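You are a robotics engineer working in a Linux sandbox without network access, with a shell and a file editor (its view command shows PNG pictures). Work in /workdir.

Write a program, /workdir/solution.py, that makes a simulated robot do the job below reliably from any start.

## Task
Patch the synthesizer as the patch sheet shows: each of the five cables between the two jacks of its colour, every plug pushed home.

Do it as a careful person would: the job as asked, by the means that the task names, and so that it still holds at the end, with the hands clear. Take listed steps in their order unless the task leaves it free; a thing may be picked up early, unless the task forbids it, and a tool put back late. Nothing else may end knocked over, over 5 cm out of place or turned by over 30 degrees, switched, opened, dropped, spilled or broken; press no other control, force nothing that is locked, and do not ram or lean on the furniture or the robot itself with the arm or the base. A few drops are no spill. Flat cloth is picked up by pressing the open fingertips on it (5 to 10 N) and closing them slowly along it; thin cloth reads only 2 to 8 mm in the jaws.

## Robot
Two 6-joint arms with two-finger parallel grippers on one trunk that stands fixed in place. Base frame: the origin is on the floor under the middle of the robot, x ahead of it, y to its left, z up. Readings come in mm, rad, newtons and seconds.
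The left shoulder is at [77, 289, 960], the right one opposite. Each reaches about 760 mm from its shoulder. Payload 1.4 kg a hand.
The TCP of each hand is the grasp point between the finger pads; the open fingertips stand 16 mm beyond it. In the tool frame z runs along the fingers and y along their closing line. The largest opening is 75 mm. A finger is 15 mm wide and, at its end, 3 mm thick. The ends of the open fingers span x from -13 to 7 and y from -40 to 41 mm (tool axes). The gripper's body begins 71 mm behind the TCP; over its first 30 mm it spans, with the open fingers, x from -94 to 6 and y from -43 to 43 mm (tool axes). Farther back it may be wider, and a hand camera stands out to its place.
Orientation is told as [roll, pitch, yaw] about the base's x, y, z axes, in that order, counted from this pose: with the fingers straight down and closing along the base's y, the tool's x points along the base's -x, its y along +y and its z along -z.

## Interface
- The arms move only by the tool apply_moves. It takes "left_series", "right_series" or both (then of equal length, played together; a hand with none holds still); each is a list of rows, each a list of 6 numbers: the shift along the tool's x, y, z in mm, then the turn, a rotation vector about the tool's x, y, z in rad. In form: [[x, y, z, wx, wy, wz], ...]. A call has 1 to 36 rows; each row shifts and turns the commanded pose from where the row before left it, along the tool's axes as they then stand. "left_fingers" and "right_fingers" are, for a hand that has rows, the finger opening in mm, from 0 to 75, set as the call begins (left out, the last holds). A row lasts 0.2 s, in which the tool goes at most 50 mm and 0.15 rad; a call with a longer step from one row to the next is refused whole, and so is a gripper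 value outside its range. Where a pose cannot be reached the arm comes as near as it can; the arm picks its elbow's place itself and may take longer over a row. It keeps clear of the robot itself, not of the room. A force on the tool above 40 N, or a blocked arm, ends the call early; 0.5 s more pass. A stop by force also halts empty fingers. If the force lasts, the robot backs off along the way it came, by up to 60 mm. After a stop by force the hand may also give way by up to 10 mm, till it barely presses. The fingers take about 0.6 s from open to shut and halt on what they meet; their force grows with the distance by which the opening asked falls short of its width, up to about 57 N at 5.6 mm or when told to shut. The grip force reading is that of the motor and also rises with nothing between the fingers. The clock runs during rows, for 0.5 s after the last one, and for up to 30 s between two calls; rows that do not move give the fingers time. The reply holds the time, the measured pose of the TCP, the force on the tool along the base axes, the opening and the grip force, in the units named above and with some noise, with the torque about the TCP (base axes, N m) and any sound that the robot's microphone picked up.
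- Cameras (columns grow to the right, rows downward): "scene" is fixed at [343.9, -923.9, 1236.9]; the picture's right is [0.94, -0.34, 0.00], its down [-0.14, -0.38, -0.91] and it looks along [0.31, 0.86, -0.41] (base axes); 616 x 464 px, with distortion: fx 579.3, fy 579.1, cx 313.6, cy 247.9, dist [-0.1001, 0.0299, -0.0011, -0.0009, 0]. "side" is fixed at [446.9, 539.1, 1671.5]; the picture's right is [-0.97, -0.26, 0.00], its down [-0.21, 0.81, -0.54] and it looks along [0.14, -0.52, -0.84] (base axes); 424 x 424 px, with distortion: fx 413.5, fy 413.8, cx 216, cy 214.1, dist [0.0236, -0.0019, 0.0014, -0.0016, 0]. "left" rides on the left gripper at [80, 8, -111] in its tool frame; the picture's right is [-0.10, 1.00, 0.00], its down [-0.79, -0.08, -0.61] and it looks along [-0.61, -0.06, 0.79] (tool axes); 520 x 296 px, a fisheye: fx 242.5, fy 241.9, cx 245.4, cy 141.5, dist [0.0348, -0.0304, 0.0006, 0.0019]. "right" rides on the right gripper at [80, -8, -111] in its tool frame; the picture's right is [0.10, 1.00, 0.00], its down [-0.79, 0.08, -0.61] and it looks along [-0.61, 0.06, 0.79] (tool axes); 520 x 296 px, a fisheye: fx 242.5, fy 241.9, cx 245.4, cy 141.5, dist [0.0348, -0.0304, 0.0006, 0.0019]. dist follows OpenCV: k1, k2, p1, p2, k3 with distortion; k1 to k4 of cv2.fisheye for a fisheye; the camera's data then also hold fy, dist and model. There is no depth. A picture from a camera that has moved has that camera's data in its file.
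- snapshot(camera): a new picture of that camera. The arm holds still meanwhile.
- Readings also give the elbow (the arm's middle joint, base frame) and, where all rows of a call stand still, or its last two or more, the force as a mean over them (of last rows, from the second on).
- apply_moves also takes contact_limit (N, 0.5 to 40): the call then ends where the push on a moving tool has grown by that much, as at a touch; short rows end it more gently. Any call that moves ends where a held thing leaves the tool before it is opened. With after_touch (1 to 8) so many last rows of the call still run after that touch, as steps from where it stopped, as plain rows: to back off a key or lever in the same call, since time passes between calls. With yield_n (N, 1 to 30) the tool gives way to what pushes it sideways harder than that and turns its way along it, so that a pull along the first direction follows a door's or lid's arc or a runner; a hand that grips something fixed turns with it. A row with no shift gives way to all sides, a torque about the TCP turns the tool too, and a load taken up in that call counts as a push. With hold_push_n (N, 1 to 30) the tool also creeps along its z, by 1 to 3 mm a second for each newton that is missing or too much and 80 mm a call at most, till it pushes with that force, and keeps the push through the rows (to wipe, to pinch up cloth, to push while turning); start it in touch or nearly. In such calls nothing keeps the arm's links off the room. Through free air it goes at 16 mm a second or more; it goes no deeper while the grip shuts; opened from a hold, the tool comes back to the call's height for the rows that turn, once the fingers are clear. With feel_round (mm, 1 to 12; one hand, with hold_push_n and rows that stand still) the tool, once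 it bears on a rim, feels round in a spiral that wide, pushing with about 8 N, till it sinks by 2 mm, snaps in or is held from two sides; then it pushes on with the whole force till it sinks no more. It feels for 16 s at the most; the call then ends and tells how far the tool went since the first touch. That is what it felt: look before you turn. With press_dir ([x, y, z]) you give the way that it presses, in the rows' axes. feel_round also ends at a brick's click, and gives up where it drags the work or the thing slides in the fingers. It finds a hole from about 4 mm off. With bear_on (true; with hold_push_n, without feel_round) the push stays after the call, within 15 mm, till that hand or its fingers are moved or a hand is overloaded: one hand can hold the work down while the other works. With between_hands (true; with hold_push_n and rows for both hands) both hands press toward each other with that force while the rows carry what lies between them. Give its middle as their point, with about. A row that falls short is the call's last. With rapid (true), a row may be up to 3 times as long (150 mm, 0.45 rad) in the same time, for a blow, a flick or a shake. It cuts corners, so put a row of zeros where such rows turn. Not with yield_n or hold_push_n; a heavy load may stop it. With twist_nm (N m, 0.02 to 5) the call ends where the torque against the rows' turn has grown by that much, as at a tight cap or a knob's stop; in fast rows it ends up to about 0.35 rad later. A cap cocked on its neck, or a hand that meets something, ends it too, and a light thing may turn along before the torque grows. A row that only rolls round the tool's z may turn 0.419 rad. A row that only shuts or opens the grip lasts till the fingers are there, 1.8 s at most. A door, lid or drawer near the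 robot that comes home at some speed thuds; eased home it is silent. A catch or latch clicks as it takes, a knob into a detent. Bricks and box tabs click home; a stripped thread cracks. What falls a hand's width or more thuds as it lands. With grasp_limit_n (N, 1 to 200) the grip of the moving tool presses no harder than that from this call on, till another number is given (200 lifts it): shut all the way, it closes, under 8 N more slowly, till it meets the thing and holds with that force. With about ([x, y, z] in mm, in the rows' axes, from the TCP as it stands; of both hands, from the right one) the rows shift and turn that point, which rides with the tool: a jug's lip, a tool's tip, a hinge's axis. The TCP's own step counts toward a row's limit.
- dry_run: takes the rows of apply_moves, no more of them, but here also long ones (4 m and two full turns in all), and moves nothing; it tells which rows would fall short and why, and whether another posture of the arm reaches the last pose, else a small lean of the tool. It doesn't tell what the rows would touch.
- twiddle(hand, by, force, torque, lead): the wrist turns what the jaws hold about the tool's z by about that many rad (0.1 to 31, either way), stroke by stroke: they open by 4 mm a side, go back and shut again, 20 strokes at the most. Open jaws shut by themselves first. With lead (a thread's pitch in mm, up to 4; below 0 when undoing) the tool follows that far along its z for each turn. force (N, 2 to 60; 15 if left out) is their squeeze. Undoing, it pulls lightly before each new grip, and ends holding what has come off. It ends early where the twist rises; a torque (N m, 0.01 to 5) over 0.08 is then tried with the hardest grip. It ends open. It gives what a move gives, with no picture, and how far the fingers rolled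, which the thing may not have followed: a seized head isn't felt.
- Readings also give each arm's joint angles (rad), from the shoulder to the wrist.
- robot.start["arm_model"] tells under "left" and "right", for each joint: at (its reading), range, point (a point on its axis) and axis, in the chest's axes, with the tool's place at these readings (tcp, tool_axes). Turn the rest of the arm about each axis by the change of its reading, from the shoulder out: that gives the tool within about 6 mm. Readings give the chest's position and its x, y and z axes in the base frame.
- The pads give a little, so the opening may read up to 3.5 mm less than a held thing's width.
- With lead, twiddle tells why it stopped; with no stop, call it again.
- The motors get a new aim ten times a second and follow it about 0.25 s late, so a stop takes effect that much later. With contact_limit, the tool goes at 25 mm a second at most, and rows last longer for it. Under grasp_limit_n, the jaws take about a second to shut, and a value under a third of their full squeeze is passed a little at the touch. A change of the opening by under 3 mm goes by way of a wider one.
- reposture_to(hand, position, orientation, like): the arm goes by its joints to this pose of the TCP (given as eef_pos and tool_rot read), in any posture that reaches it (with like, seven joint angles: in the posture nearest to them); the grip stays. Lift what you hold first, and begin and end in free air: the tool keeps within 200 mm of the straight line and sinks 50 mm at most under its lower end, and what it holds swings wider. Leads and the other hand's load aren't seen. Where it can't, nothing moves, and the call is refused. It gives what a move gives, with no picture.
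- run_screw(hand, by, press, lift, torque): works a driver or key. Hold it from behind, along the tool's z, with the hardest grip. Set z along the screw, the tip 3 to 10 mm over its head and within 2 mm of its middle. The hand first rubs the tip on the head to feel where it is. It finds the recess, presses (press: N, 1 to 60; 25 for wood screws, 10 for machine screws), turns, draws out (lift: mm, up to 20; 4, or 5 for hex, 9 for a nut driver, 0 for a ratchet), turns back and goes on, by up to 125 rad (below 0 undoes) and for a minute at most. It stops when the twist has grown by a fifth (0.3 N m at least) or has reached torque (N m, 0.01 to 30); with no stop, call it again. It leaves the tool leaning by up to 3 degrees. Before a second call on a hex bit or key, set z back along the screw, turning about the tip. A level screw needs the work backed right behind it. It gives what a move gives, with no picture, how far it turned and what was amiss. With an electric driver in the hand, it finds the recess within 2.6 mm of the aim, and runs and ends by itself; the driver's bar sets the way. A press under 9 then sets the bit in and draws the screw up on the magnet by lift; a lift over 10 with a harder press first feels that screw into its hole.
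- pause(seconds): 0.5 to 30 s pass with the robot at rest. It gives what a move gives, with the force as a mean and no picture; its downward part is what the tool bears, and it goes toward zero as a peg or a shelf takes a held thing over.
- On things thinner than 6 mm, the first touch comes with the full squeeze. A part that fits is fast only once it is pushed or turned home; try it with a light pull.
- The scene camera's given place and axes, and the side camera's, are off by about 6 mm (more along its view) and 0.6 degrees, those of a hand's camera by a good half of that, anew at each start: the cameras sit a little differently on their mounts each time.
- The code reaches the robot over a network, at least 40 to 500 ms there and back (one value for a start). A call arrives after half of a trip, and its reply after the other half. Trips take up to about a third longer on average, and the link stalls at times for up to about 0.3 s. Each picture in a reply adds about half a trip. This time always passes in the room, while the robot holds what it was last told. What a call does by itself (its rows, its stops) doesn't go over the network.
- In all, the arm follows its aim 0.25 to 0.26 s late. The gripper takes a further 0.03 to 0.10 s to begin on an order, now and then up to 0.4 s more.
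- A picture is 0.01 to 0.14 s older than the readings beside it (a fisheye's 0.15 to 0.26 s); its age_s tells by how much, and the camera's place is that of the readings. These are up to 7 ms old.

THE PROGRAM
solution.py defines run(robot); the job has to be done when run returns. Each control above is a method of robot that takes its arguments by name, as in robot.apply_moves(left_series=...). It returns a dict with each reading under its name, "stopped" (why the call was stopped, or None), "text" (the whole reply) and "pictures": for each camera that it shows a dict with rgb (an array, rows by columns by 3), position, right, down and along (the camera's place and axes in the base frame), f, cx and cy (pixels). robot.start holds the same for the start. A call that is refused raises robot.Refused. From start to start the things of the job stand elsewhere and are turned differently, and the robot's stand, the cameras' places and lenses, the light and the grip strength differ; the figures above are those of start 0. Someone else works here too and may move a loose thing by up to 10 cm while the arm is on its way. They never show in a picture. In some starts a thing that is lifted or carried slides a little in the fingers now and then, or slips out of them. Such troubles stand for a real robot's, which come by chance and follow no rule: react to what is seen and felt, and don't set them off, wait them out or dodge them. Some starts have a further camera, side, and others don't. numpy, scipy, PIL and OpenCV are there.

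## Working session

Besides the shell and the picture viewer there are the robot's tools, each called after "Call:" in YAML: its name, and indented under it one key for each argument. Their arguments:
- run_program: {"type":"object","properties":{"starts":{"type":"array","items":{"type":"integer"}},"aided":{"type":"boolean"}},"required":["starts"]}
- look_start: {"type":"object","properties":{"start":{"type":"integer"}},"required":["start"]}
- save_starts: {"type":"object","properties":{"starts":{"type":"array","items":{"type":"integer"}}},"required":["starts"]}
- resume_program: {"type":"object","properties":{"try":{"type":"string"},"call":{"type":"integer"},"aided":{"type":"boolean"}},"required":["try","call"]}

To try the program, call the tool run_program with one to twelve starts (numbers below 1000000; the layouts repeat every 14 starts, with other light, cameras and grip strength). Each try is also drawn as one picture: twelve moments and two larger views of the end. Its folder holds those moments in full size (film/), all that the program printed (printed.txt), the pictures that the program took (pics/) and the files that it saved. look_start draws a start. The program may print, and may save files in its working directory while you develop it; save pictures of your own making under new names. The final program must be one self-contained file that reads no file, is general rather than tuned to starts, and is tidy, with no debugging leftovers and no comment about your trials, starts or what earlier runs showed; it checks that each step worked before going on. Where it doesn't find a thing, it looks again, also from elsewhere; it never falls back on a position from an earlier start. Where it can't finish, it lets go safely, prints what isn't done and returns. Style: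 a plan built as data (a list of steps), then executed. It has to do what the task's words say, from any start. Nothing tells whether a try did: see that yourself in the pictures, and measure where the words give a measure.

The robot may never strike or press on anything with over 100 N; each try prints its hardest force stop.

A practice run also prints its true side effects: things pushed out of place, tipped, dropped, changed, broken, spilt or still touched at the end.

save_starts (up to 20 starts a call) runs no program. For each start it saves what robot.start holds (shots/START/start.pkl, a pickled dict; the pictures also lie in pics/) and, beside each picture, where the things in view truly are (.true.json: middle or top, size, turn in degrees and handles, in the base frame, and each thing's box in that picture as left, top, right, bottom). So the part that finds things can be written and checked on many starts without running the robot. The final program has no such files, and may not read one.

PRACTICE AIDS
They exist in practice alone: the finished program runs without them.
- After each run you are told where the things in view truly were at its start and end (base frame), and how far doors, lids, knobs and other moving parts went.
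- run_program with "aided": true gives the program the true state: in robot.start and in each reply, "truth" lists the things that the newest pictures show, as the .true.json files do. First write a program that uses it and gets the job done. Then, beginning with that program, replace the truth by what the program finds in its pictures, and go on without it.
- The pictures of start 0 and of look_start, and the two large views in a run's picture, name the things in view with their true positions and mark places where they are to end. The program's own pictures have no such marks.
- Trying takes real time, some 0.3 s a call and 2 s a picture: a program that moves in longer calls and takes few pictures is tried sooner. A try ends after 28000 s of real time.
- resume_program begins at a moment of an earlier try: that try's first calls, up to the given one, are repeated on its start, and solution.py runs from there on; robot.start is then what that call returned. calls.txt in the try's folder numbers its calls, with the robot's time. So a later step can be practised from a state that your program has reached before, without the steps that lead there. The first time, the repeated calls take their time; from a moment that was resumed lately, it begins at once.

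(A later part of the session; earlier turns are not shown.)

```bash
cd /workdir && cat src/d_world.py
```

```text
# ---------------------------------------------------------------- the room

PIN, BODY, RELIEF = 14., 24., 10.
MIDDLE, PLUG_LENGTH = PIN + BODY / 2, PIN + BODY + RELIEF
PLUG_RADIUS, PIN_RADIUS, CABLE_RADIUS = 6., 1.75, 2.
HOME, ENTERED = -13.5, -8.  # the heights of a pin's tip over the panel: pushed home, and just standing by itself

# Boxes in the panel frame; then the robot's own trunk in the base frame.
CASE = np.array([[-75., -172., -PANEL_HEIGHT], [79., 172., 3.]])
KNOBS = np.array([[42., -132., 0.], [68., 132., 17.]])
MAT = np.array([[-95., -392., -200.], [260., 392., -PANEL_HEIGHT]])
TABLE = np.array([[-155., -900., -200.], [900., 900., -PANEL_HEIGHT - 9]])
BEYOND_MAT = np.array([[[270., -600., -60.], [600., 600., 200.]], [[230., 410., -60.], [600., 700., 50.]],
                       [[230., -700., -60.], [600., -410., 50.]]])
TRUNK = np.array([[[-150., -432., 795.], [172., 432., 860.]], [[10., 255., 860.], [110., 345., 1000.]],
                  [[10., -345., 860.], [110., -255., 1000.]]])


def box_distance(points, box):
    off = np.maximum(box[0] - points, points - box[1])
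    return norm(np.maximum(off, 0)) + np.minimum(off.max(-1), 0)


def box_crossed(box, start, ends):
    """Whether the line from the start to each end passes through the box."""
    way = np.where(abs(ends - start) < 1e-9, 1e-9, ends - start)
    crossings = np.array([(corner - start) / way for corner in box])
    enter, leave = crossings.min(0).max(-1), crossings.max(0).min(-1)
    return (enter < leave) & (enter < 1) & (leave > 0)


def screened(panel, eye, points):
    """Whether the synthesizer or the robot's trunk stands between the eye and each point."""
    return (box_crossed(CASE + [[-1, -1, 0], [1, 1, -4]], panel.inv() @ eye, panel.inv() @ points)
            | box_crossed(TRUNK[0], eye, points))


def seated_box(jack):
    return jack_place(jack) + np.array([[-6.5, -6.5, 0], [6.5, 6.5, BODY + RELIEF / 2]])


def loop_box(jack):
    """The room that the cable of a seated plug takes."""
    return jack_place(jack) + np.array([[-25., -35., -200.], [100., 35., 165.]])


@functools.lru_cache(maxsize=200)
def hand_shape(hand, opening):
    """Points that span the hand (tool frame), their radii, and which of them are fingertips."""
    fingers = np.concatenate([finger_corners(side, opening) for side in (-1, 1)], 1)
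    fingers = np.concatenate([fingers, np.linspace(fingers[0], fingers[1], 5)[1:-1], fingers[1:3].mean(0)[None]])
    fingers = fingers.reshape(-1, 3)
    body = list(itertools.product((-94, -44, 6), (-43, 0, 43), (-71, -101)))
    stick = np.linspace([80, 8 if hand == "left" else -8, -121], [0, 0, -121], 5)
    wrist = [[-44, 0, z] for z in (-130, -165, -200)]
    points = np.concatenate([fingers, body, stick, wrist])
    radii = np.r_[np.zeros(len(fingers) + len(body)), 15, [6] * 4, 30, 34, 38]
    return points, radii, points[:, 2] > -30


def arm_shape(arm, q, opening):
    """Balls that cover the whole arm in the base frame, from the shoulder out."""
    tool, joints = forward(arm.hand, sagged(q, arm.errors))
    tool, joints = tool.shifted(arm.shift), joints + np.outer([0, .5, 1, 1], arm.shift)
    points, radii, _ = hand_shape(arm.hand, round(opening))
    links = np.concatenate([np.linspace(a, b, 6) for a, b in zip(joints[:-1], joints[1:])])
    return np.concatenate([links, tool @ points]), np.r_[[42] * len(links), radii + 4]


def in_open_view(lens, pixels, margin):
    """Whether these pixels of a hand's camera lie inside its picture and clear of its own narrow fingers."""
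    u, v = pixels[..., 0] - lens.c[0], pixels[..., 1] - lens.c[1]
    inside = (v > margin - lens.c[1]) & (np.hypot(u, v) < lens.f[0] - margin) & (v < lens.c[1] - margin)
    return inside & (v < -32 - margin + np.maximum(abs(u) - 30, 0) * 1.2)


class Bench:
    """What is known about the workplace, and the means to look and to travel in it."""

    def __init__(self, robot):
        self.robot, self.ear = robot, Ear()
        self.arms = {hand: Arm(robot, hand, self.ear, self.make_way) for hand in HANDS}
        self.fixed = [name for name in robot.start["pictures"] if name not in HANDS]
        self.face = Face()
        self.greys = {name: [] for name in robot.start["pictures"]}  # the mat's colour in each camera's pictures
        self.panel, self.calibrated = None, False
        self.hints = []  # postures from which the panel seemed to stand elsewhere, and where
        self.seated = {}  # the colour in each jack that holds a plug
        self.holder = None  # the arm that holds a plug or a cable
        self.trail = []  # the way along which it has carried that

    def other(self, arm):
        return self.arms[HANDS[arm.hand == "left"]]

    @property
    def mat(self):
        return self.panel.p[2] - PANEL_HEIGHT

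    # -- looking

    def picture(self, name):
        """A new picture, a hand's posed by its arm."""
        view = View(name, self.ear.listen(self.robot.snapshot(camera=name))["pictures"][name])
        if name in HANDS:
            view.pose = self.arms[name].pose @ self.arms[name].camera
        for arm in self.arms.values():
            view.hide_hand(arm.pose, arm.opening, 6 if arm.hand == name else 4)
        dump(view, self)  # DEV
        if self.panel:
            self.balance(view)
        return view

    def in_sight(self, view, points):
        return (view.sample(view.clear, view.project(points)) > 0) & ~screened(self.panel, view.pose.p, points)

    def balance(self, view):
        """Take the camera's colour cast out of a picture: the mat is grey."""
        points, greys = self.panel @ plane_grid(*MAT.T[:2], 10, -PANEL_HEIGHT), self.greys[view.name]
        rgb = view.sample(view.rgb, view.project(points))[self.in_sight(view, points)] + 1.
        if len(rgb) > 150:
            greys.append(np.median(rgb / rgb[:, 1:2], 0))
        view.grey, view.colours = np.median(greys or [view.grey], 0), {}

    def search_panel(self, view):
        """Look for the panel all over the picture: its pose in the base frame, or None."""
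        middle = Pose([480, 0, SHOULDER["left"][2] - 170])
        turns = rad(np.arange(-90, 91, 5))
        _, pose = self.face.search(view, middle.inv() @ view.pose, 320, turns, (.84, .92, 1, 1.09, 1.2), 4.)
        _, pose = self.face.search(view, pose, 30, rad(np.arange(-4, 5, 2)), (.96, 1, 1.04))
        found = self.face.register(view, pose, (25, .02 if view.name in self.fixed else .1))
        log("search", view.name, found and len(found[2]))  # DEV
        if found is None or len(found[2]) < 8:
            return None
        panel = view.pose @ found[0].inv()
        return Pose(panel.p, rot([0, 0, azimuth(panel.R[:, 0])]))

    def find_panel(self, views):
        for view in itertools.chain(views, map(self.picture, HANDS)):
            self.panel = self.search_panel(view)
            if self.panel:
                return
        raise Trouble("the synthesizer is not in sight")

    def look(self, arm):
        """A hand's picture, posed by the panel if that is in view. It shows also if the synthesizer has been moved."""
        view = self.picture(arm.hand)
        guess, found = self.panel.inv() @ view.pose, None

        def drift():
            """Where the picture puts the panel, against where it is thought to be: along the table, and otherwise."""
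            d = (view.pose @ found[0].inv()).minus(self.panel)
            return max(norm(d[:2]), 150 * abs(d[5])), max(abs(d[2]), 150 * norm(d[3:5]))

        if self.calibrated:
            found = self.face.register(view, guess, (3, .02))
        if found is None or max(drift()) > 5:
            found = None
            if in_open_view(view, view.project(self.panel @ JACK_PLACES), 10).sum() > 5:
                margin, turns, scales = (120, range(-30, 31, 3), [1]) if self.calibrated else (60, range(-12, 13, 3), (.9, 1, 1.1))
                _, guess = self.face.search(view, guess, margin, rad(turns), scales)
                found = self.face.register(view, guess, (15, .1), (16, 10, 6, 3, 3))
            if found and self.calibrated and max(drift()) > 5:
                log("DRIFT", drift(), len(found[2]))  # DEV
                if len(found[2]) < 12 or drift()[1] > 9:
                    return view
                if drift()[0] > 5:
                    self.suspect_move(arm, view.pose @ found[0].inv(), drift()[0] > 20 and len(found[2]) > 15)
        log("look", arm.hand, found and (len(found[2]), (view.pose @ found[0].inv()).minus(self.panel) * [1, 1, 1, 57.3, 57.3, 57.3]))  # DEV
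        if found:
            seen, info, points = found
            if self.calibrated and drift()[0] > 12:
                return view
            if drift()[0] < 3.5:
                self.hints = []
            view.pose, view.doubt = self.panel @ seen, max(.6, 12 / (len(points) + 3))
            if len(points) >= (30 if self.face.learnt else 10) and not self.seated and not self.holder:
                self.face.learn(view, seen)
            if len(points) >= 10 and not self.hints:
                arm.add_sighting(self.panel, seen, info)
        return view

    def suspect_move(self, arm, place, plain):
        """Take the synthesizer to stand at this new place if that is plain, or once three postures agree on it."""
        self.hints = [(q, hint) for q, hint in self.hints
                      if norm(q - arm.q) > .3 and norm(hint.minus(place) * [1, 1, 0, 0, 0, 150]) < 6] + [(arm.q, place)]
        if plain or len(self.hints) > 2:
            log("MOVED", place.minus(self.panel))  # DEV
            self.panel, self.hints = Pose([*place.p[:2], self.panel.p[2]], rot([0, 0, azimuth(place.R[:, 0])])), []

    def settle_frames(self):
        """Fit the panel's place together with both arms' errors."""
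        arms, n = list(self.arms.values()), len(ARM_SPREAD)

        def drift(z):
            return self.panel.nudged(np.r_[20 * z[:3], 0, 0, .04 * z[3]]) @ self.panel.inv()

        def misfit(z):
            return np.concatenate([z[:4]] + [arm.misfit(z[4 + i * n:4 + (i + 1) * n] * ARM_SPREAD, drift(z))
                                             for i, arm in enumerate(arms)])

        start = np.concatenate([np.zeros(4)] + [arm.errors / ARM_SPREAD for arm in arms])
        z = least_squares(misfit, start, loss="soft_l1", f_scale=2, max_nfev=15).x
        log("rms", np.std(misfit(z)))  # DEV
        shift = drift(z)
        for i, arm in enumerate(arms):
            arm.believe(z[4 + i * n:4 + (i + 1) * n] * ARM_SPREAD)
            for sighting in arm.sightings:
                sighting[2] = shift @ sighting[2]
            log("errors", arm.hand, np.degrees(arm.errors[:6]), arm.errors[6:9], np.degrees(arm.errors[9:15]), arm.errors[15:], arm.shift)  # DEV
        self.panel, self.calibrated = shift @ self.panel, True
        log("panel", self.panel.p, np.degrees(azimuth(self.panel.R[:, 0])), "TRUE", true_panel(self) and true_panel(self).p)  # DEV

    # -- room to move

    def clearance(self, arm, pose, opening):
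        """How far the fingertips stay from the things on the table, and the rest of the hand from the table too."""
        points, radii, tips = hand_shape(arm.hand, round(opening))
        local = self.panel.inv() @ pose @ points
        boxes = np.array([MAT, TABLE, CASE, KNOBS, *BEYOND_MAT, *map(seated_box, self.seated)])
        gaps = box_distance(local[:, None], boxes.swapaxes(0, 1))
        return gaps[tips, 2:].min(), (gaps.min(1) - radii)[~tips].min()

    def off_loops(self, arm, pose, opening):
        """How far the hand stays from the cables that stand up from the panel."""
        points, radii, _ = hand_shape(arm.hand, round(opening))
        local = self.panel.inv() @ pose @ points
        return min([(box_distance(local, loop_box(jack)) - radii).min() for jack in self.seated], default=99.)

    def off_trunk(self, arm, q, opening):
        balls, radii = (part[9:] for part in arm_shape(arm, q, opening))
        return (box_distance(balls[:, None], TRUNK.swapaxes(0, 1)).min(1) - radii).min()

    def off_other_arm(self, arm, q, opening):
        other = self.other(arm)
        (mine, r), (theirs, s) = arm_shape(arm, q, opening), arm_shape(other, other.q, other.opening)
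        r, s = (radii + 10 * (radii > 30) for radii in (r, s))  # the wrist's motors stand out
        return (cdist(mine, theirs) - r[:, None] - s).min()

    def can_take(self, arm, pose, opening, spare=3., margin=.03):
        """Whether the arm reaches this pose clear of the trunk."""
        q = arm.joints(pose, spare, margin)
        return q is not None and self.off_trunk(arm, q, opening) > 4

    def raised(self, arm, pose, height, opening):
        """A pose so much higher, pitched up or drawn in as far as the arm needs it."""
        outward = heading(azimuth(pose.p - SHOULDER[arm.hand]))
        for pitch, back in itertools.product((0, .15, .3, .5, .8), (0, 30, -30, 60, 100)):
            tried = Pose(pose.p + height * UP - back * outward, rot(pitch * np.cross(outward, UP)) @ pose.R)
            if self.can_take(arm, tried, opening):
                return tried
        return pose

    def route(self, arm, target, opening, load=None):
        """Poses that lead to the target clear of everything: straight, by the joints, over the top or round the front."""
        start = arm.aim

        def by_joints(a, b):
            qa, qb = (inverse(arm.hand, pose)[0] for pose in (a, b))
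            if qa is None or qb is None:
                return between(a, b)
            n = int(max(abs(qb - qa).max() / .08, len(between(a, b))))
            return [forward(arm.hand, q)[0] for q in np.linspace(qa, qb, n + 2)[1:]]

        def gaps(pose):
            points = self.panel.inv() @ pose @ np.array([[0, 0, 16], [0, 0, 16] if load is None else load])
            over_plugs = box_distance(points, CASE + [[0, 0, 0], [0, 0, 45 if self.seated else 15]]).min()
            return np.array([min(*self.clearance(arm, pose, opening), points[:, 2].min() + PANEL_HEIGHT),
                             over_plugs + 10, self.off_loops(arm, pose, opening) - 20])

        def brushing(path):
            """How much too near the path comes to the standing cables; without end if it comes near anything else."""
            worst = 0.
            for pose in path[len(path) // 2:] + path[:len(path) // 2]:
                short = np.min([[25] * 3] + [g - 2 + .35 * norm(pose.p - p) for p, g in ends], 0) - gaps(pose)
                if short[:2].max() > 0:
                    return np.inf
                worst = max(worst, short[2])
            return worst

        def possible(pose):
            q = arm.joints(pose, 0.5, 0.01)
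            return q is not None and self.off_trunk(arm, q, opening) >= 0 and self.off_other_arm(arm, q, opening) >= 12

        def legs(pose):
            """Ways out from an end of the route: their lengths, how much they brush, and their poses."""
            yield 0, 0, [pose]
            for rise, front in [(50, 0), (100, 0), (160, 0)] + [(15, 45), (15, 90), (70, 120), (240, 0)] * bool(self.seated):
                leg = between(pose, self.raised(arm, pose.shifted(-front * self.panel.R[:, 0]), rise, opening))
                if all(map(possible, leg)):
                    yield np.hypot(rise, front), brushing(leg), [pose] + leg

        def paths():
            """The possible ones, by length and brushing; the middle of each is worked out only when its turn comes."""
            queue, count = [], itertools.count()
            for (length, worst, out), (more, other, back), middle in itertools.product(legs(start), legs(target), (between, by_joints)):
                base = (length + more) / 20
                heapq.heappush(queue, (base + max(worst, other), next(count), base, None, middle, out, back))
            while queue:
                cost, _, base, path, middle, out, back = heapq.heappop(queue)
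                if cost == np.inf:
                    return
                if path is None:
                    path = middle(out[-1], back[-1])
                    heapq.heappush(queue, (max(cost, base + brushing(path)), next(count), base, path, middle, out, back))
                elif all(map(possible, path[len(path) // 2:] + path[:len(path) // 2])):
                    if cost - base > 10: log("brushing route", round(cost - base))  # DEV
                    yield out[1:] + path + back[-2::-1]

        ends = [(pose.p, gaps(pose)) for pose in (start, target)]
        return next((path for path in itertools.islice(paths(), 6 * possible(target)) if not arm.objection(path)), None)

    def travel(self, arm, target, fingers=None, load=None):
        path = self.route(arm, target, arm.opening if fingers is None else fingers, load)
        if path is None:
            raise Trouble(f"the {arm.hand} arm finds no free way")
        if arm is self.holder:
            self.trail += path
            arm.follow(path, 22, rest=2)
        else:
            arm.play(path, fingers, rest=2)
        if norm(arm.reading.p - arm.command.p) > 25:
            arm.reset_command()
            raise Trouble(f"something holds the {arm.hand} arm back")

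    def make_way(self, arm, poses):
        """Park the other arm if it is idle and stands in this one's way."""
        other, q = self.other(arm), arm.joints(poses[-1], -3, -.02)
        if other is not self.holder and q is not None and self.off_other_arm(arm, arm.q, 20) < 110:
            if self.off_other_arm(arm, q, 12) < 12 or "other arm" in arm.objection(poses):
                self.park(other)

    def park(self, arm):
        side = 1 if arm.hand == "left" else -1
        place = Pose([320, side * 460, self.panel.p[2] + 190], tool_axes(side * .4, 0))
        if norm(arm.pose.p - place.p) > 40:
            self.travel(arm, place)

    # -- places to look from

    def viewpoints(self, arm, spot, worth):
        """Poses of this arm that show a spot, the best first.

        worth(eyes, jacks) rates the camera's places, given how many jacks each has in view.
        """
        outward, options = azimuth(spot - SHOULDER[arm.hand]), []
        places = np.array(list(itertools.product(range(-210, 121, 30), range(-210, 211, 30), (60, 100, 140, 190))), float)
        places += [spot[0], spot[1], self.panel.p[2]]
        over_case = box_distance(self.panel.inv() @ places * [1, 1, 0], CASE) < 40
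        places = places[~over_case | (places[:, 2] > self.panel.p[2] + 80)]
        jacks, start = self.panel @ JACK_PLACES, self.panel.inv() @ spot
        screens = [CASE - [[0, 0, 0], [0, 0, 4]]] + [seated_box(jack) for jack in self.seated]
        screens = [box for box in screens if box_distance(start, box) > 0]
        for yaw, tilt in itertools.product(outward + rad(np.arange(-75, 76, 15)), rad([-15, 0, 15, 30, 45])):
            axes = tool_axes(yaw, tilt)
            eyes, turn = places + axes @ arm.camera.p, axes @ arm.camera.R
            seen = in_open_view(arm.lens, arm.lens.lens((spot - eyes) @ turn), 35)
            tools, eyes = places[seen], eyes[seen]
            shown = in_open_view(arm.lens, arm.lens.lens((jacks - eyes[:, None]) @ turn), 15).sum(1)
            hidden = sum(box_crossed(box, start, self.panel.inv() @ eyes) for box in screens) + box_crossed(TRUNK[0], spot, eyes)
            values = worth(eyes, shown) * .2 ** hidden / norm(spot - SHOULDER[arm.hand]) ** 2
            options += [(values[i], Pose(tools[i], axes)) for i in np.flatnonzero(values > 0)]
        for value, pose in sorted(options, key=lambda option: -option[0]):
            if (self.off_loops(arm, pose, 10) > 15 and self.can_take(arm, pose, 10, 10, .1)
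                    and min(self.clearance(arm, pose, 10)) > 35):
                yield value, pose

    def sees_past_holder(self, arm, camera, spot):
        """Whether the hand that holds a plug leaves the spot and enough of the panel in this camera's view."""
        points = np.vstack([spot, self.panel @ JACK_PLACES])
        lines = self.holder.pose.inv() @ np.linspace(points, camera.p, 60)
        shown = in_open_view(arm.lens, arm.lens.project(points, camera), 15) & ~inside_hand(lines, 12, 2).any(0)
        return shown[0] and shown.sum() > 5

    def view_from_best(self, arms, spot, worth):
        """Take one of these arms to the best place to look at the spot from, and look."""
        options = heapq.merge(*[zip(self.viewpoints(arm, spot, worth), itertools.repeat(arm)) for arm in arms],
                              key=lambda option: -option[0][0])
        tries = 0
        for (_, pose), arm in options:
            if self.holder and not self.sees_past_holder(arm, pose @ arm.camera, spot):
                continue
            try:
                if not self.holder:
                    self.park(self.other(arm))
                if self.off_other_arm(arm, arm.joints(pose), 10) > 35:
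                    self.travel(arm, pose, 0 if arm.opening > 12 else None)
                    return self.look(arm)
            except Trouble:
                tries += 1
                if tries > 10:
                    break
        return None

    def calibrate(self, arm):
        """Show the panel to the hand's camera from postures that differ as much as they can."""
        jacks, options, visited = self.panel @ JACK_PLACES, [], []
        for x, y, z, yaw, tilt in itertools.product(
                (-130, -80, -30, 20), range(-180, 181, 60), (85, 120), range(-80, 81, 40), (-5, 15, 35, 55)):
            pose = self.panel @ Pose([x, y, z], tool_axes(rad(yaw), rad(tilt)))
            camera = pose @ arm.camera
            shown = in_open_view(arm.lens, arm.lens.project(jacks, camera), 22)
            fineness = (shown * (camera.p[2] - jacks[:, 2]) / norm(jacks - camera.p) ** 2).sum()
            if (shown.sum() >= 9 and fineness > .018 and self.can_take(arm, pose, 12, 25, .17)
                    and min(self.clearance(arm, pose, 12)) > 45):
                options.append((pose, arm.joints(pose), shown.sum(), fineness))
        self.park(self.other(arm))
        while options and len(arm.sightings) < 5 and len(visited) < 9:
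            if arm.sightings:
                options.sort(key=lambda o: min(norm(o[1] - q) for q in visited) * (o[2] * o[3]) ** .5)
            else:
                options.sort(key=lambda o: o[2] + 60 * o[3])
            pose, q, *_ = options.pop()
            path = self.route(arm, pose, 12)
            if path:
                visited.append(q)
                arm.play(path, 0, rest=2)
                self.look(arm)
        if len(arm.sightings) < 3:
            raise Trouble(f"the {arm.hand} camera cannot make out the panel")
```

```bash
cd /workdir && sed -n 376,432p src/g_work.py; cat src/e_sight.py src/e_upright.py
```

```text
    def fetch(self, colour, jack):
        """Take a plug so that it can go into the jack, or else make that easier. Tells whether a plug is held."""
        views, seating, place = self.locate(colour), self.seating_costs(jack), self.panel @ jack_place(jack)
        for plug, own in itertools.product(self.lying[colour], self.patch[colour]):
            if plug.back[2] > .8 and norm(self.panel.inv() @ plug.tip - jack_place(own) - ENTERED * UP) < 10:
                self.seated[own] = colour
                return False
        grasps = filter(None, [self.choose_grasp(plug, seating, self.clutter(views, plug)) for plug in self.lying[colour]])
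        way = min((self.way_from(grasp, colour, jack, seating) for grasp in grasps), default=Way(np.inf),
                  key=lambda way: way.cost + norm(way.grasp.point - place) / 15)
        loose = self.anchor(colour) is None
        awkward = way.cost > 28 or way.grasp.bite < SURE_BITE or any(map(self.lies_behind, self.lying[colour]))
        if loose and awkward and (self.moves[colour] < 3 or way.cost == np.inf) and self.lay_out(colour, seating, views):
            return False
        if not loose and (way.cost == np.inf and self.setbacks[colour] > 1 or way.lay and len(self.staged[colour]) > 3):
            self.staged[colour] = []
            self.unplug(colour, seating)
            return False
        if way.cost == np.inf:
            raise Blocked(f"no hand gets at a {colour} plug")
        self.take(way.grasp, colour)
        if way.turn:
            self.pivot(*way.turn, colour)
        elif way.lay:
            self.staged[colour].append(way.lay.plug.middle)
            self.lay(way.lay, colour)
        return not way.lay

    # -- seating

    def watch(self, arm, spot, views):
        """A picture of a spot just over the panel from this arm, as much from the side as the others allow."""
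        def worth(eyes, jacks):
            way = unit(eyes - spot)
            value = differs(eyes, spot, views) * np.minimum(jacks, 8) * (jacks > 4) * norm(way[:, :2]) ** 2
            if self.holder:
                value *= .3 + abs(way @ self.holder.pose.R[:, 1])
            return value * np.clip((way[:, 2] - .15) / .2, 0, 1) / norm(eyes - spot)

        return self.view_from_best([arm], spot, worth)

    def fit_hold(self, colour, view, outlines, spread):
        """Fit the held plug to a new picture and to earlier outlines. Gives the outlines that show it."""
        self.check_grip()
        if view is None or view.doubt > 1.5:
            return outlines
        tried = outlines + [Outline(view, colour, self.holder.pose, self.held)]
        held, shown = fit_upright(tried, self.held, FINGERS_FROM + 6, spread)
        axis = held.R[:, 2]  # DEV
        log(f"hold {held.p} was {self.held.p} lean {np.degrees(np.arctan2(-axis[0], -axis[2])):.1f} side {np.degrees(axis[1]):.1f} {shown} from {self.panel.inv() @ view.pose.p}")  # DEV
        if not shown[-1]:
            return outlines
        self.held = held
        check_hand(self, self.holder, colour, held, False)  # DEV
        return list(itertools.compress(tried, shown))

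    def measure_hold(self, colour):

# ---------------------------------------------------------------- seeing plugs

# The coloured parts of a plug along its axis: from, to, radius.
SECTIONS = ((PIN, PIN + BODY, PLUG_RADIUS), (PIN + BODY, PLUG_LENGTH, 3.1), (PLUG_LENGTH, PLUG_LENGTH + 7, CABLE_RADIUS))
# Where plugs are looked for (panel frame).
FARTHEST_LOOK = 460.
REACH = np.array([[-300., -640., -200.], [268., 640., 400.]])


class Plug:
    """The middle of a plug's body and the direction from there to its cable."""

    def __init__(self, middle, back):
        self.middle, self.back = np.array(middle, float), unit(back)
        self.tip = self.at(0)

    def at(self, distance):
        return self.middle + (distance - MIDDLE) * self.back

    def lowest(self):
        rim = PLUG_RADIUS * np.hypot(*self.back[:2])
        return min(self.tip[2] - PIN_RADIUS / 2, self.at(PIN)[2] - rim, self.at(PIN + BODY)[2] - rim)


def outside_plug(eye, rays, middles, backs, sections=SECTIONS):
    """By how much each ray misses each of these plugs (plugs by rays); below 0 where it hits."""
    tips = middles - MIDDLE * backs - eye
    cos = backs @ rays.T
    sin = np.sqrt(np.maximum(1 - cos * cos, 1e-6))
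    across = abs(np.cross(backs, tips) @ rays.T) / sin
    along = (cos * (tips @ rays.T) - (backs * tips).sum(1)[:, None]) / sin
    misses = []
    for start, end, radius in sections:
        bulge = abs(cos) * np.sqrt(np.maximum(radius ** 2 - across ** 2, 0))
        misses.append(np.maximum(across - radius, np.maximum(start * sin - along, along - end * sin) - bulge))
    return np.min(misses, 0)


class Window:
    """The pixels of a picture round a place, with how much each one tells about a plug of one colour."""

    def __init__(self, view, colour, panel, place, radius=42.):
        self.eye, self.doubt = view.pose.p, np.hypot(view.doubt, view.spread * norm(place - panel.p))
        distance = norm(place - self.eye)
        self.pixel = distance / view.f[0]
        centre, half = view.project(place), radius / self.pixel * 1.2
        stride = max(1, int(.9 / self.pixel))
        u, v = np.meshgrid(*[np.arange(max(0, int(c - half)), min(n, int(c + half)), stride)
                             for c, n in zip(centre, view.size)])
        u, v = u.ravel(), v.ravel()
        self.rays = view.rays(np.stack([u, v], -1))
        self.value = view.colour(colour)[v, u]
        others = cv2.dilate((view.cable_pixels() > (view.colour(colour) > .2)).astype(np.uint8), np.ones((3, 3)))
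        hidden = (view.clear[v, u] == 0) | (others[v, u] > 0) | screened(panel, self.eye, self.eye + distance * self.rays)
        self.weight = np.where(hidden, self.value > .5, 1.) * (self.rays @ unit(place - self.eye) > distance / np.hypot(distance, radius))
        self.shift = np.zeros(3)

    def cover(self, middles, backs, softness, pixels=np.s_[:]):
        miss = outside_plug(self.eye + self.shift, self.rays[pixels], middles, backs)
        return 1 / (1 + np.exp(np.clip(miss / max(softness, .4 * self.pixel), -30, 30)))

    def near(self, plug, reach):
        miss = outside_plug(self.eye + self.shift, self.rays, plug.middle[None], plug.back[None])[0]
        return np.flatnonzero((miss < reach) & (self.weight > 0))

    def agreement(self, plug):
        """The share of the plug's body that is in sight, how much of that has the colour, and how much round it."""
        arguments = (self.eye + self.shift, self.rays, plug.middle[None], plug.back[None])
        body, whole = outside_plug(*arguments, SECTIONS[:1])[0], outside_plug(*arguments)[0]
        inner = (body < -self.pixel / 2) & (self.weight > 0)
        rim = (whole > 1.2 * self.pixel) & (body < 3 + 1.2 * self.pixel) & (self.weight > 0)
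        stem = (whole < -self.pixel / 4) & (body > 2) & (self.weight > 0)
        in_sight = inner.sum() / max((body < -self.pixel / 2).sum(), 1)
        return np.array([in_sight] + [(self.value[part].sum() + 2 * usual) / (part.sum() + 2)
                                      for part, usual in ((inner, .5), (rim, .2), (stem, .7))])


def fit_plug(windows, plug, prior, softness=(2., 2., 1.2, 1.2, .6, .6, 0, 0, 0, 0)):
    """Move a plug till its outline matches all windows. prior(plug) gives further misfits, in sigmas."""
    steps, count = np.vstack([np.zeros(6), np.diag([.05] * 3 + [.003] * 3)]), len(windows)
    for window in windows:
        window.shift = np.zeros(3)
    for soft in softness:
        variants = [Plug(plug.middle + s[:3], plug.back + s[3:]) for s in steps]
        middles, backs = np.array([p.middle for p in variants]), np.array([p.back for p in variants])
        info, pull = np.diag([.01] * 3 + [4.] * 3 + [0.] * 3 * count), np.zeros(6 + 3 * count)

        def add(misfits, columns, signs):
            J = ((misfits[1:] - misfits[0]) / steps[1:].sum(1)[:, None])[signs[0]] * signs[1][:, None]
            info[np.ix_(columns, columns)] += J @ J.T
            pull[columns] -= J @ misfits[0]

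        add(np.array([prior(p) for p in variants]), np.arange(6), (np.arange(6), np.ones(6)))
        for i, window in enumerate(windows):
            pixels, own = window.near(plug, 4 * max(soft, window.pixel)), 6 + 3 * i + np.arange(3)
            add(window.cover(middles, backs, soft, pixels) - window.value[pixels], np.r_[:6, own],
                (np.r_[:6, :3], np.r_[np.ones(6), -np.ones(3)]))
            info[own, own] += window.doubt ** -2
            pull[own] -= window.shift / window.doubt ** 2
        step = np.linalg.solve(info, pull)
        step /= max(1, norm(step[:3]) / 4, norm(step[3:6]) / .25)
        plug = Plug(plug.middle + step[:3], plug.back + step[3:6])
        for i, window in enumerate(windows):
            window.shift = window.shift + step[6 + 3 * i:9 + 3 * i]
    plug.spread = np.linalg.inv(info)[:3, :3]
    return plug


def plug_evidence(windows, plug):
    """How well the windows bear a plug out: about 1 for each that shows it, below 0 for each that denies it."""
    total = 0.
    for window in windows:
        in_sight, inner, rim, stem = window.agreement(plug)
        strain = max(norm(window.shift) / window.doubt - 2, 0)
        total += min(1.5 * in_sight, 1) * min(1.35 / window.pixel, 1) ** 2 * max(1 - 3 * (1 - inner) - 1.5 * rim - .8 * (1 - stem) - .3 * strain, -1)
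    return total


def sphere_directions(count):
    z = np.linspace(-1, 1, count)
    turn = 2.39996 * np.arange(count)
    return np.stack([np.sqrt(1 - z * z) * np.cos(turn), np.sqrt(1 - z * z) * np.sin(turn), z], -1)


class Sight(Bench):
    """Finds plugs and cables in pictures."""

    def from_above(self, points):
        return (self.panel.inv() @ points)[..., :2]

    def ground(self, point):
        """The height of what is under a point: the panel, the mat or the table."""
        local = self.from_above(point)
        if box_distance(local, CASE[:, :2]) < 0:
            return self.panel.p[2]
        return self.panel.p[2] + (MAT if box_distance(local, MAT[:, :2]) < 5 else TABLE)[1, 2]

    def flat(self, plug):
        """How far a plug is from lying flat on the ground, in sigmas."""
        return np.array([(plug.middle[2] - PLUG_RADIUS - self.ground(plug.middle)) / .3, plug.back[2] / .005])

    def resting(self, plug):
        """A plug most likely touches the ground, and most likely lies flat; it is not sunk into the table."""
        height, slope = (plug.lowest() - self.ground(plug.middle)) / 1.2, plug.back[2] / .06
        over_table = self.from_above(plug.middle)[0] > TABLE[0, 0] + 15
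        sunk = over_table * min(plug.lowest() - self.panel.p[2] - TABLE[1, 2], 0) / .7
        return np.array([height / (1 + (height / 2) ** 2) ** .4, slope / (1 + (slope / 1.5) ** 2) ** .45, sunk])

    def thick_places(self, views, colour, top):
        """Places at which the pictures show this colour as thick as a plug's body."""
        widths = [cv2.distanceTransform((v.colour(colour) > .45).astype(np.uint8), cv2.DIST_L2, 5) for v in views]
        widest = [cv2.dilate(w, np.ones((5, 5))) for w in widths]
        heights, found = self.mat + np.r_[PLUG_RADIUS, -60:top:3], []
        for view, width in zip(views, widths):
            ridge = cv2.GaussianBlur(width, (0, 0), 1.5)
            for pixel in np.argwhere((ridge == cv2.dilate(ridge, np.ones((7, 7)))) & (width > 1.3))[:, ::-1]:
                points = view.on_level(np.tile(pixel, (len(heights), 1)), heights)
                local = self.panel.inv() @ points
                score = .4 * (heights == heights[0]) - .002 * abs(heights - self.mat)
                for other, wide in zip(views, widest):
                    pixel_size = norm(points - other.pose.p) / other.f[0]
                    radius = (other.sample(wide, other.project(points)) - .5) * pixel_size
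                    match = np.maximum(1 - (np.maximum(5.8 - radius, .8 * (radius - 5.8)) / (1.8 + pixel_size)) ** 2, -1)
                    counts = self.in_sight(other, points) & (norm(points - other.pose.p) < FARTHEST_LOOK) | (other is view)
                    score += np.where(counts, match, np.maximum(match, 0))
                score[(box_distance(local, CASE) < 0) | (box_distance(local, REACH) > 0)
                      | ((local[:, 0] > CASE[0, 0]) & (heights < self.mat - 8))] = -9
                found += [(score.max(), points[score.argmax()]), (score[0], points[0])]
        places = []
        for score, point in sorted(found, key=lambda f: -f[0]):
            if score > .6 and all(norm(point - p) > 12 for p in places):
                places.append(point)
        return places

    def plug_at(self, views, colour, place):
        """The plug that fits the pictures best about this place, with the evidence for it."""
        windows = [Window(view, colour, self.panel, place) for view in views if norm(view.pose.p - place) < FARTHEST_LOOK]
        windows = [window for window in windows if window.weight.any()]
        backs = np.vstack([sphere_directions(140)[42:], [heading(a) for a in rad(np.arange(0, 360, 15))]])
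        misfit = np.zeros(len(backs))
        for window in windows:
            pixels = np.flatnonzero(window.weight)[::3]
            cover = window.cover(np.tile(place, (len(backs), 1)), backs, 1.5, pixels)
            misfit += ((cover - window.value[pixels]) ** 2).sum(1) * window.pixel ** 2
        back, level, fits = backs[misfit.argmin()], backs[-24:][misfit[-24:].argmin()], []
        starts = [(level, self.flat), (-level, self.flat), (back, self.resting), (back * [-1, -1, 1], self.resting)]
        for start, prior in starts + [(-back, self.resting)] * int(back[2] > .3):
            plug = fit_plug(windows, Plug(place, start), prior)
            evidence = plug_evidence(windows, plug)
            fits.append((evidence + .2 * (prior == self.flat), evidence, plug))
        return max(fits, key=lambda fit: fit[0])[1:]

    def loose_plugs(self, views, colour, top=130.):
        """The plugs of this colour that the pictures show outside the jacks, the surest first."""
        taken = [self.panel @ (jack_place(jack) + [0, 0, BODY / 2]) for jack in self.seated]
        found = []

        def try_at(place):
            if any(norm(place - p) < 14 for p in taken + [plug.middle for _, plug in found]):
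                return None
            evidence, plug = self.plug_at(views, colour, place)
            log(f"    {colour} at {self.panel.inv() @ plug.middle} heading {np.degrees(azimuth(plug.back)):.0f} rise {np.degrees(np.arcsin(plug.back[2])):.0f} evidence {evidence:.2f}")  # DEV
            found.extend([(evidence, plug)] * int(evidence > .5))
            return plug

        places = self.thick_places(views, colour, top)[:8]
        for place, plug in [(place, try_at(place)) for place in places]:
            if plug and len(found) + list(self.seated.values()).count(colour) < 2 and place[2] < self.mat + 10:
                for side in (-15, 15):  # two plugs side by side show as one
                    try_at(plug.middle + side * np.cross(plug.back, UP))
        plugs = []
        for evidence, plug in sorted(found, key=lambda f: -f[0]):
            plug.evidence = evidence
            if all(norm(plug.middle - p) > 11 for p in taken + [other.middle for other in plugs]):
                plugs.append(plug)
        return plugs[:2 - list(self.seated.values()).count(colour)]

    def clutter(self, views, plug):
        """Points round a plug at which the pictures show other plugs and cables."""
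        steps = np.arange(-48., 49, 3)
        grid = np.array(list(itertools.product(steps, steps, (2, 6, 10, 15, 21, 28))))
        grid = (grid + [*plug.middle[:2], self.ground(plug.middle)]).reshape(len(steps), -1, 3)
        shown, denied = 0, False
        for view in views:
            own = outside_plug(view.pose.p, unit(grid - view.pose.p).reshape(-1, 3), plug.middle[None], plug.back[None]) < 2.5
            seen = self.in_sight(view, grid) & ~own.reshape(grid.shape[:2])
            coloured = view.sample(cv2.dilate(view.cable_pixels(), np.ones((3, 3))), view.project(grid)) > 0
            shown, denied = shown + (seen & coloured), denied | (seen & ~coloured)
        return grid[(shown > 1) & ~denied]

    def cable_on_mat(self, views, colour, least):
        """Points along a cable where at least so many pictures show it on the mat, and its direction at each."""
        grid = self.panel @ plane_grid(*MAT.T[:2], 1.5, CABLE_RADIUS - PANEL_HEIGHT)
        shown, denied = np.zeros(grid.shape[:2]), np.zeros(grid.shape[:2])
        for view in views:
            seen = self.in_sight(view, grid) & (norm(grid - view.pose.p) < 450)
            value = view.sample(view.colour(colour), view.project(grid)) * seen
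            shown += cv2.dilate(value, np.ones((3, 3))) > .35
            denied += cv2.erode(seen.astype(np.uint8), np.ones((7, 7))) * (cv2.dilate(value, np.ones((7, 7))) < .2)
        cloud, points, tangents = grid[(shown >= least) & (shown > 2 * denied)], [], []
        for point in cloud[::3]:
            if all(norm(point - other) > 8 for other in points[-60:]):
                near = cloud[norm(cloud - point) < 9]
                if len(near) > 10:
                    spreads, axes = np.linalg.eigh(np.cov(near.T))
                    if spreads[2] > 2 * spreads[1]:
                        points.append(point + axes[:, 1] * ((near.mean(0) - point) @ axes[:, 1]))
                        tangents.append(axes[:, 2])
        return np.reshape(points, (-1, 3)), np.reshape(tangents, (-1, 3))


# ---------------------------------------------------------------- measuring an upright plug

class Outline:
    """A picture's part round an upright plug, redrawn to scale with the plug's axis along its columns."""

    RES, HALF = 0.25, 40.
    GRIP_RADIUS, SHAFT_RADIUS = 5.2, 1.5

    def __init__(self, view, colour, frame, expected):
        """The plug's expected pose, and all later ones, are given in this frame."""
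        self.view, self.eye, centre = view, frame.inv() @ view.pose.p, expected @ [0, 0, PIN + 4]
        self.distance, self.along = norm(centre - self.eye), unit(centre - self.eye)
        self.across = unit(np.cross(self.along, expected.R[:, 2]))
        self.up = np.cross(self.across, self.along)
        steps = np.arange(-self.HALF, self.HALF, self.RES)
        points = frame @ (centre + steps[None, :, None] * self.across + steps[:, None, None] * self.up)
        u, v = np.moveaxis(view.project(points).astype(np.float32), -1, 0)
        rgb = cv2.remap(view.rgb.astype(np.float32), u, v, cv2.INTER_CUBIC, borderMode=cv2.BORDER_REPLICATE)
        rgb = cv2.GaussianBlur(2 * rgb - rgb.mean(-1, keepdims=True), (0, 0), .55 * self.distance / view.f[0] / self.RES)
        slopes = [norm(np.gradient(rgb, self.RES, axis=axis)) for axis in (1, 0)]
        self.maps = np.dstack([cv2.remap(view.colour(colour), u, v, cv2.INTER_LINEAR)]
                              + [slope / (slope + 25) for slope in slopes]).astype(np.float32)

    def flat(self, points):
        way = points - self.eye
        return np.stack([way @ self.across, way @ self.up], -1) * (self.distance / (way @ self.along))[:, None]

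    def terms(self, tips, backs):
        """For each of these plugs, how well the picture shows its colour, its sides, its lower edge and its pin."""
        base = self.flat(tips + PIN * backs)
        up = self.flat(tips + (PIN + 1) * backs) - base
        across = unit(up) @ [[0, -1], [1, 0]]
        bulge = abs(self.along @ backs.mean(0)) / np.sqrt(1 - (self.along @ backs.mean(0)) ** 2)

        def read(r, s):
            r, s = np.broadcast_arrays(r, s)
            places = base[:, None] + r.reshape(-1, 1) * across[:, None] + s.reshape(-1, 1) * up[:, None]
            places = ((places + self.HALF) / self.RES).astype(np.float32)
            return np.moveaxis(cv2.remap(self.maps, places[..., 0], places[..., 1], cv2.INTER_LINEAR), -1, 0)

        radius, sides, heights = self.GRIP_RADIUS, np.array([[-1], [1]]), np.arange(1.5, 22, 2.)
        bounded = np.maximum(read(sides * (radius - 2.2), heights)[0] - read(sides * (radius + 2.2), heights)[0], 0)
        flanks = 2 * (read(sides * radius, heights)[1] * np.minimum(1.5 * bounded, 1)).mean(1)
        r = np.linspace(-4, 4, 7)
        rim = -bulge * np.sqrt(radius ** 2 - r ** 2)
        bounded = np.maximum(read(r, rim + 2.2)[0] - read(r, rim - 2.2)[0], 0)
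        bottom = (read(r, rim)[2] * np.minimum(1.5 * bounded, 1)).mean(1)
        shaft = np.linspace(1 - PIN, rim.min() - 1.5, 7)
        pin = read(sides * self.SHAFT_RADIUS, shaft)[1].reshape(len(tips), 2, -1)
        colour = read(np.linspace(-3, 3, 4)[:, None], np.arange(1, 8, 2.))[0].mean(1) - read(r, rim - 3.5)[0].mean(1) / 2
        return np.array([colour, flanks, bottom, np.sqrt(pin[:, 0] * pin[:, 1]).mean(1)])

    def score(self, tips, backs):
        return np.array([.6, 1., .7, .7]) @ self.terms(tips, backs)


def fit_upright(outlines, pose, pivot, spread):
    """The plug's pose that fits the outlines best, and for each whether it shows the plug there.

    The plug is shifted along and turned about the axes of its expected pose by about spread, round a
    point that lies pivot up its axis.
    """
    rng = np.random.default_rng(0)

    def plugs(z):
        shift, tilt = z[:, :3] * spread[:3], z[:, 3:] * spread[3:]
        backs = unit(np.c_[tilt, np.ones(len(z))])
        return pose @ (shift + pivot * (UP - backs)), backs @ pose.R.T

    z = 1.2 * rng.normal(size=(6000, 5))
    for kept in (200, 100, 60, 40, 30, 20, 20, 20):
        value = sum(outline.score(*plugs(z)) for outline in outlines) - .025 * (z * z).sum(1)
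        best = z[np.argsort(-value)[:kept]]
        z = np.vstack([best, np.repeat(best, 1000 // kept, 0) + rng.multivariate_normal(
            np.zeros(5), .5 * np.cov(best.T), 1000 // kept * kept)])
    tip, back = plugs(best.mean(0)[None])
    across = unit(np.cross(back[0], pose.R[:, 0]))
    found = Pose(tip[0], np.array([np.cross(across, back[0]), across, back[0]]).T)
    terms = [outline.terms(tip, back)[:, 0] for outline in outlines]
    log("   terms", *np.round(100 * np.array(terms)))  # DEV
    return found, [colour > .2 and flanks + bottom > .3 for colour, flanks, bottom, _ in terms]
```

```bash
cd /workdir && cat src/c_arm.py
```

```text
# ---------------------------------------------------------------- arms

# What is unknown about an arm: six joint offsets, the camera's seat (six numbers), the sag of three joints,
# and a shift of the whole arm.
ARM_SPREAD = np.r_[rad([.4, .4, .3, 3.2, 3.2, 3.2]), [3.] * 3, [rad(.35)] * 3, [rad(.35)] * 3, [2.5] * 3]
ZEROED_AT = np.array([0, .4, 1.5, np.pi - 1.9, 0, 0])  # the posture in which the offsets do not shift the tool
PLAY = np.diag([.6] * 3 + [rad(.2)] * 3) ** 2
STIFFNESS = 1000 * np.array([250., 400., 250., 14., 17., 17.])  # of the joints, in N mm a rad
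STILL, FULL_GRIP = [0.] * 6, 200


def tool_reading(reply, hand):
    turn = Rotation.from_euler("xyz", reply[hand + "_tool_rot"]).as_matrix()
    return Pose(reply[hand + "_eef_pos"], turn @ DOWN_POSE)


def sagged(q, errors):
    """The true joint angles behind the read ones."""
    lean = np.sin(np.cumsum(q[1:4]))
    load = np.array([lean @ [1, .7, .3], lean @ [0, .7, .3], lean[2]])
    return q + errors[:6] + np.r_[0, errors[12:15] * load, 0, 0]


def arm_shift(errors):
    wrist = np.r_[0, 0, 0, errors[3:6]]
    return forward("left", ZEROED_AT)[0].p - forward("left", ZEROED_AT + wrist)[0].p + errors[15:]


def between(a, b, step=35., turn=0.11):
    """Poses from a (left out) straight to b."""
    d = b.minus(a)
    n = max(1, int(np.ceil(max(norm(d[:3]) / step, norm(d[3:]) / turn))))
    return [a.nudged(d * (i + 1) / n) for i in range(n)]


class Ear:
    """Keeps the time, and counts the plugs that are home by their sounds: a snap in, a pop out."""

    def __init__(self):
        self.snaps, self.home, self.time = 0, 0, 0.

    def listen(self, reply):
        self.time = reply.get("t") or self.time
        for line in reply["text"].splitlines():
            if line.startswith("heard"):
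                self.snaps += line.count("snap")
                self.home += line.count("snap") - line.count("pop")
        return reply


class Arm:
    """One arm, moved in true poses: its joint errors are learnt from where its camera sees the panel."""

    def __init__(self, robot, hand, ear, make_way):
        self.robot, self.hand, self.ear, self.make_way = robot, hand, ear, make_way
        self.sightings = []
        self.believe(np.zeros(len(ARM_SPREAD)))
        self.read(robot.start)
        self.lens = View(hand, robot.start["pictures"][hand])
        self.mount = self.reading.inv() @ self.lens.given
        self.reset_command()

    def believe(self, errors):
        self.errors, self.shift = errors, arm_shift(errors)

    def read(self, reply):
        hand = self.hand
        self.angles = j = [float(angle) for angle in reply[hand + "_joint angles"]]
        mirror = -1 if hand == "left" else 1
        self.q = np.array([mirror * j[0], j[1], j[3], j[4], mirror * (np.pi / 2 - j[5]), mirror * j[6]])
        self.reading = tool_reading(reply, hand)
        self.force = np.array(reply[hand + "_ft_force"], float)
        self.opening = reply[hand + "_gripper_width"]

    def reset_command(self):
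        """Make the place where the hand is its command, from which the next rows count."""
        self.command = self.reading
        turn = Rotation.from_matrix(self.reading.R @ DOWN_POSE.T).as_euler("xyz")
        with contextlib.suppress(self.robot.Refused):
            self.read(self.ear.listen(self.robot.reposture_to(
                hand=self.hand, position=self.reading.p.tolist(), orientation=turn.tolist(), like=self.angles)))

    def true_pose(self, q, reading, errors, shift):
        return (forward(self.hand, sagged(q, errors))[0] @ forward(self.hand, q)[0].inv() @ reading).shifted(shift)

    @property
    def pose(self):
        return self.true_pose(self.q, self.reading, self.errors, self.shift)

    @property
    def aim(self):
        """The true pose that the present command stands for."""
        return self.true_pose(self.q, self.command, self.errors, self.shift)

    @property
    def camera(self):
        """The camera's pose in the tool frame."""
        return self.mount.nudged(self.errors[6:12])

    def joints(self, pose, spare=3., margin=0.03):
        """The joint readings that put the tool at this true pose; None where it is out of reach."""
        model, left_over = inverse(self.hand, pose.shifted(-self.shift))
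        if model is None or left_over < spare:
            return None
        real, left_over = inverse(self.hand, pose)
        if left_over < spare or not within_range(real, margin):
            return None
        q = 2 * model - sagged(model, self.errors)
        q += model - sagged(q, self.errors)
        return q if within_range(q, margin) and q[2] > 0.24 + 3 * margin else None

    def misfit(self, errors, drift=Pose()):
        """How far the pictures disagree with these errors, in units of their uncertainty, if the panel drifts so."""
        camera, shift = self.mount.nudged(errors[6:12]), arm_shift(errors)
        return np.concatenate([errors / ARM_SPREAD] + [
            weight @ ((drift @ panel).inv() @ self.true_pose(q, reading, errors, shift) @ camera).minus(seen)
            for q, reading, panel, seen, weight in self.sightings])

    def add_sighting(self, panel, seen, info):
        """Learn from a picture that was taken from the pose seen in the panel frame."""
        weight = np.linalg.cholesky(np.linalg.inv(np.linalg.inv(info + 1e-4 * np.eye(6)) + PLAY)).T
        self.sightings = self.sightings[:6] + self.sightings[6:][-14:] + [[self.q, self.reading, panel, seen, weight]]
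        self.believe(ARM_SPREAD * least_squares(lambda z: self.misfit(z * ARM_SPREAD), self.errors / ARM_SPREAD,
                                                loss="soft_l1", f_scale=2, max_nfev=4).x)

    def rows(self, commands):
        """The rows that lead from the present command through these."""
        return [[float(v) for v in np.r_[(b.p - a.p) @ a.R, rotvec(a.R.T @ b.R)]]
                for a, b in zip([self.command] + commands, commands)]

    def commands(self, poses):
        """The commands, a row apart, that take the tool through these true poses."""
        commands = [self.command]
        for pose in poses:
            q = self.joints(pose, -3, -.02)
            if q is None:
                raise Trouble(f"the {self.hand} arm cannot reach its way")
            commands += between(commands[-1], forward(self.hand, q)[0], 48, 0.145)
        return commands[1:]

    def objection(self, poses):
        """What the robot itself has against this way; empty if nothing."""
        commands = self.commands(poses)
        rows = self.rows(commands[::-1 - len(commands) // 36][::-1])
        try:
            text = self.ear.listen(self.robot.dry_run(**{self.hand + "_series": rows}))["text"]
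        except self.robot.Refused:
            return ""
        return text if "fall short" in text else ""

    def play(self, poses, fingers=None, rest=1, **options):
        """Go through these true poses, a row each, and stand still for some more."""
        if poses:
            self.make_way(self, poses)
        commands = self.commands(poses)
        rows = self.rows(commands) + [STILL] * rest
        options.update({} if fingers is None else {self.hand + "_fingers": float(fingers)})
        for first in range(0, len(rows), 36):
            try:
                reply = self.robot.apply_moves(**{self.hand + "_series": rows[first:first + 36]}, **options)
            except self.robot.Refused as refusal:
                self.reset_command()
                raise Trouble(f"a move was refused: {refusal}")
            self.read(self.ear.listen(reply))
            log(f"  {self.hand} t={reply['t']} rows={len(rows)} at={self.pose.p} err={self.reading.p - ([self.command] + commands)[-1].p} F={self.force} w={self.opening} {options} g={reply[self.hand + '_grip_force']} {reply['stopped'] or ''}")  # DEV
            if reply["stopped"] or "out of reach" in reply["text"]:
                self.reset_command()
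                raise Trouble(f"the {self.hand} arm was stopped: {reply['stopped'] or 'out of reach'}")
        self.command = commands[-1] if commands else self.command

    def follow(self, poses, step, **options):
        """Go through these poses in steps of at most this length."""
        self.play([pose for a, b in zip([self.aim] + poses, poses) for pose in between(a, b, step)], **options)

    def line(self, target, step=35., **options):
        self.follow([target], step, **options)

    def grip(self, opening, limit=FULL_GRIP):
        self.play([], fingers=opening, rest=5 + 2 * (limit < FULL_GRIP), grasp_limit_n=limit)

    def squeeze(self, limit):
        """Change the force with which the jaws hold what they have."""
        self.play([], rest=4, grasp_limit_n=limit)

    def approach(self, target, way, tolerance, trim=0.):
        """Come to a pose, always along the same way, till it is met. Gives the shift that the command needs."""
        for _ in range(3):
            lead_in = between(self.aim, target.shifted(trim + 12 * way), 15)
            self.play(lead_in + [target.shifted(trim + d * way) for d in (8, 5, 2, 0)], rest=2)
            error = target.p - self.pose.p
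            trim = trim + .8 * error
            if norm(error - way * (error @ way)) < tolerance:
                break
        return trim

    def pressing(self, pose, point, force):
        """The pose to command so that the soft joints, at this pose, press a point of the tool straight down."""
        q = inverse(self.hand, pose)[0]
        if q is None:
            raise Trouble(f"the {self.hand} arm cannot reach its way")
        heights = [(forward(self.hand, q + d)[0] @ point)[2] for d in np.vstack([np.zeros(6), 1e-4 * np.eye(6)])]
        bend = -force * (np.array(heights[1:]) - heights[0]) / 1e-4 / STIFFNESS
        poses = (forward(self.hand, q + share * bend)[0] for share in (1, .7, .4))
        return next((bent for bent in poses if self.joints(bent, 0, 0) is not None), pose)
```

```bash
cd /workdir && ls runs | tr '\n' ' '; echo; for d in runs/*; do if grep -q "MOVED" $d/printed.txt 2>/dev/null; then echo "== $d"; grep -n -B6 "MOVED" $d/printed.txt | grep -E "MOVED| t=" | cut -c1-150 | tail -4; grep -n -m1 "^panel" $d/printed.txt | cut -c1-100; fi; done
```

```text
002_start0 003_start0 004_start0 004_start2 004_start5 005_start0 006_start0 007_start0 008_start0 009_start0 010_start0 011_start2 012_start10 012_start101 012_start12 012_start2 012_start203 012_start8 013_start0 013_start10 013_start101 013_start11 013_start12 013_start2 013_start203 013_start8 014_start2 015_start0 015_start10 015_start101 015_start11 015_start12 015_start2 015_start6 015_start8 016_start16 017_start14 017_start15 017_start17 017_start18 017_start19 017_start20 017_start21 017_start22 017_start23 017_start24 017_start25 017_start26 018_start26 019_start32 019_start40 020_start28 020_start29 020_start30 020_start33 020_start34 020_start35 020_start36 020_start37 020_start38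 020_start39 020_start41 020_start54 021_start54 022_start43 022_start50 022_start52 022_start68 
```

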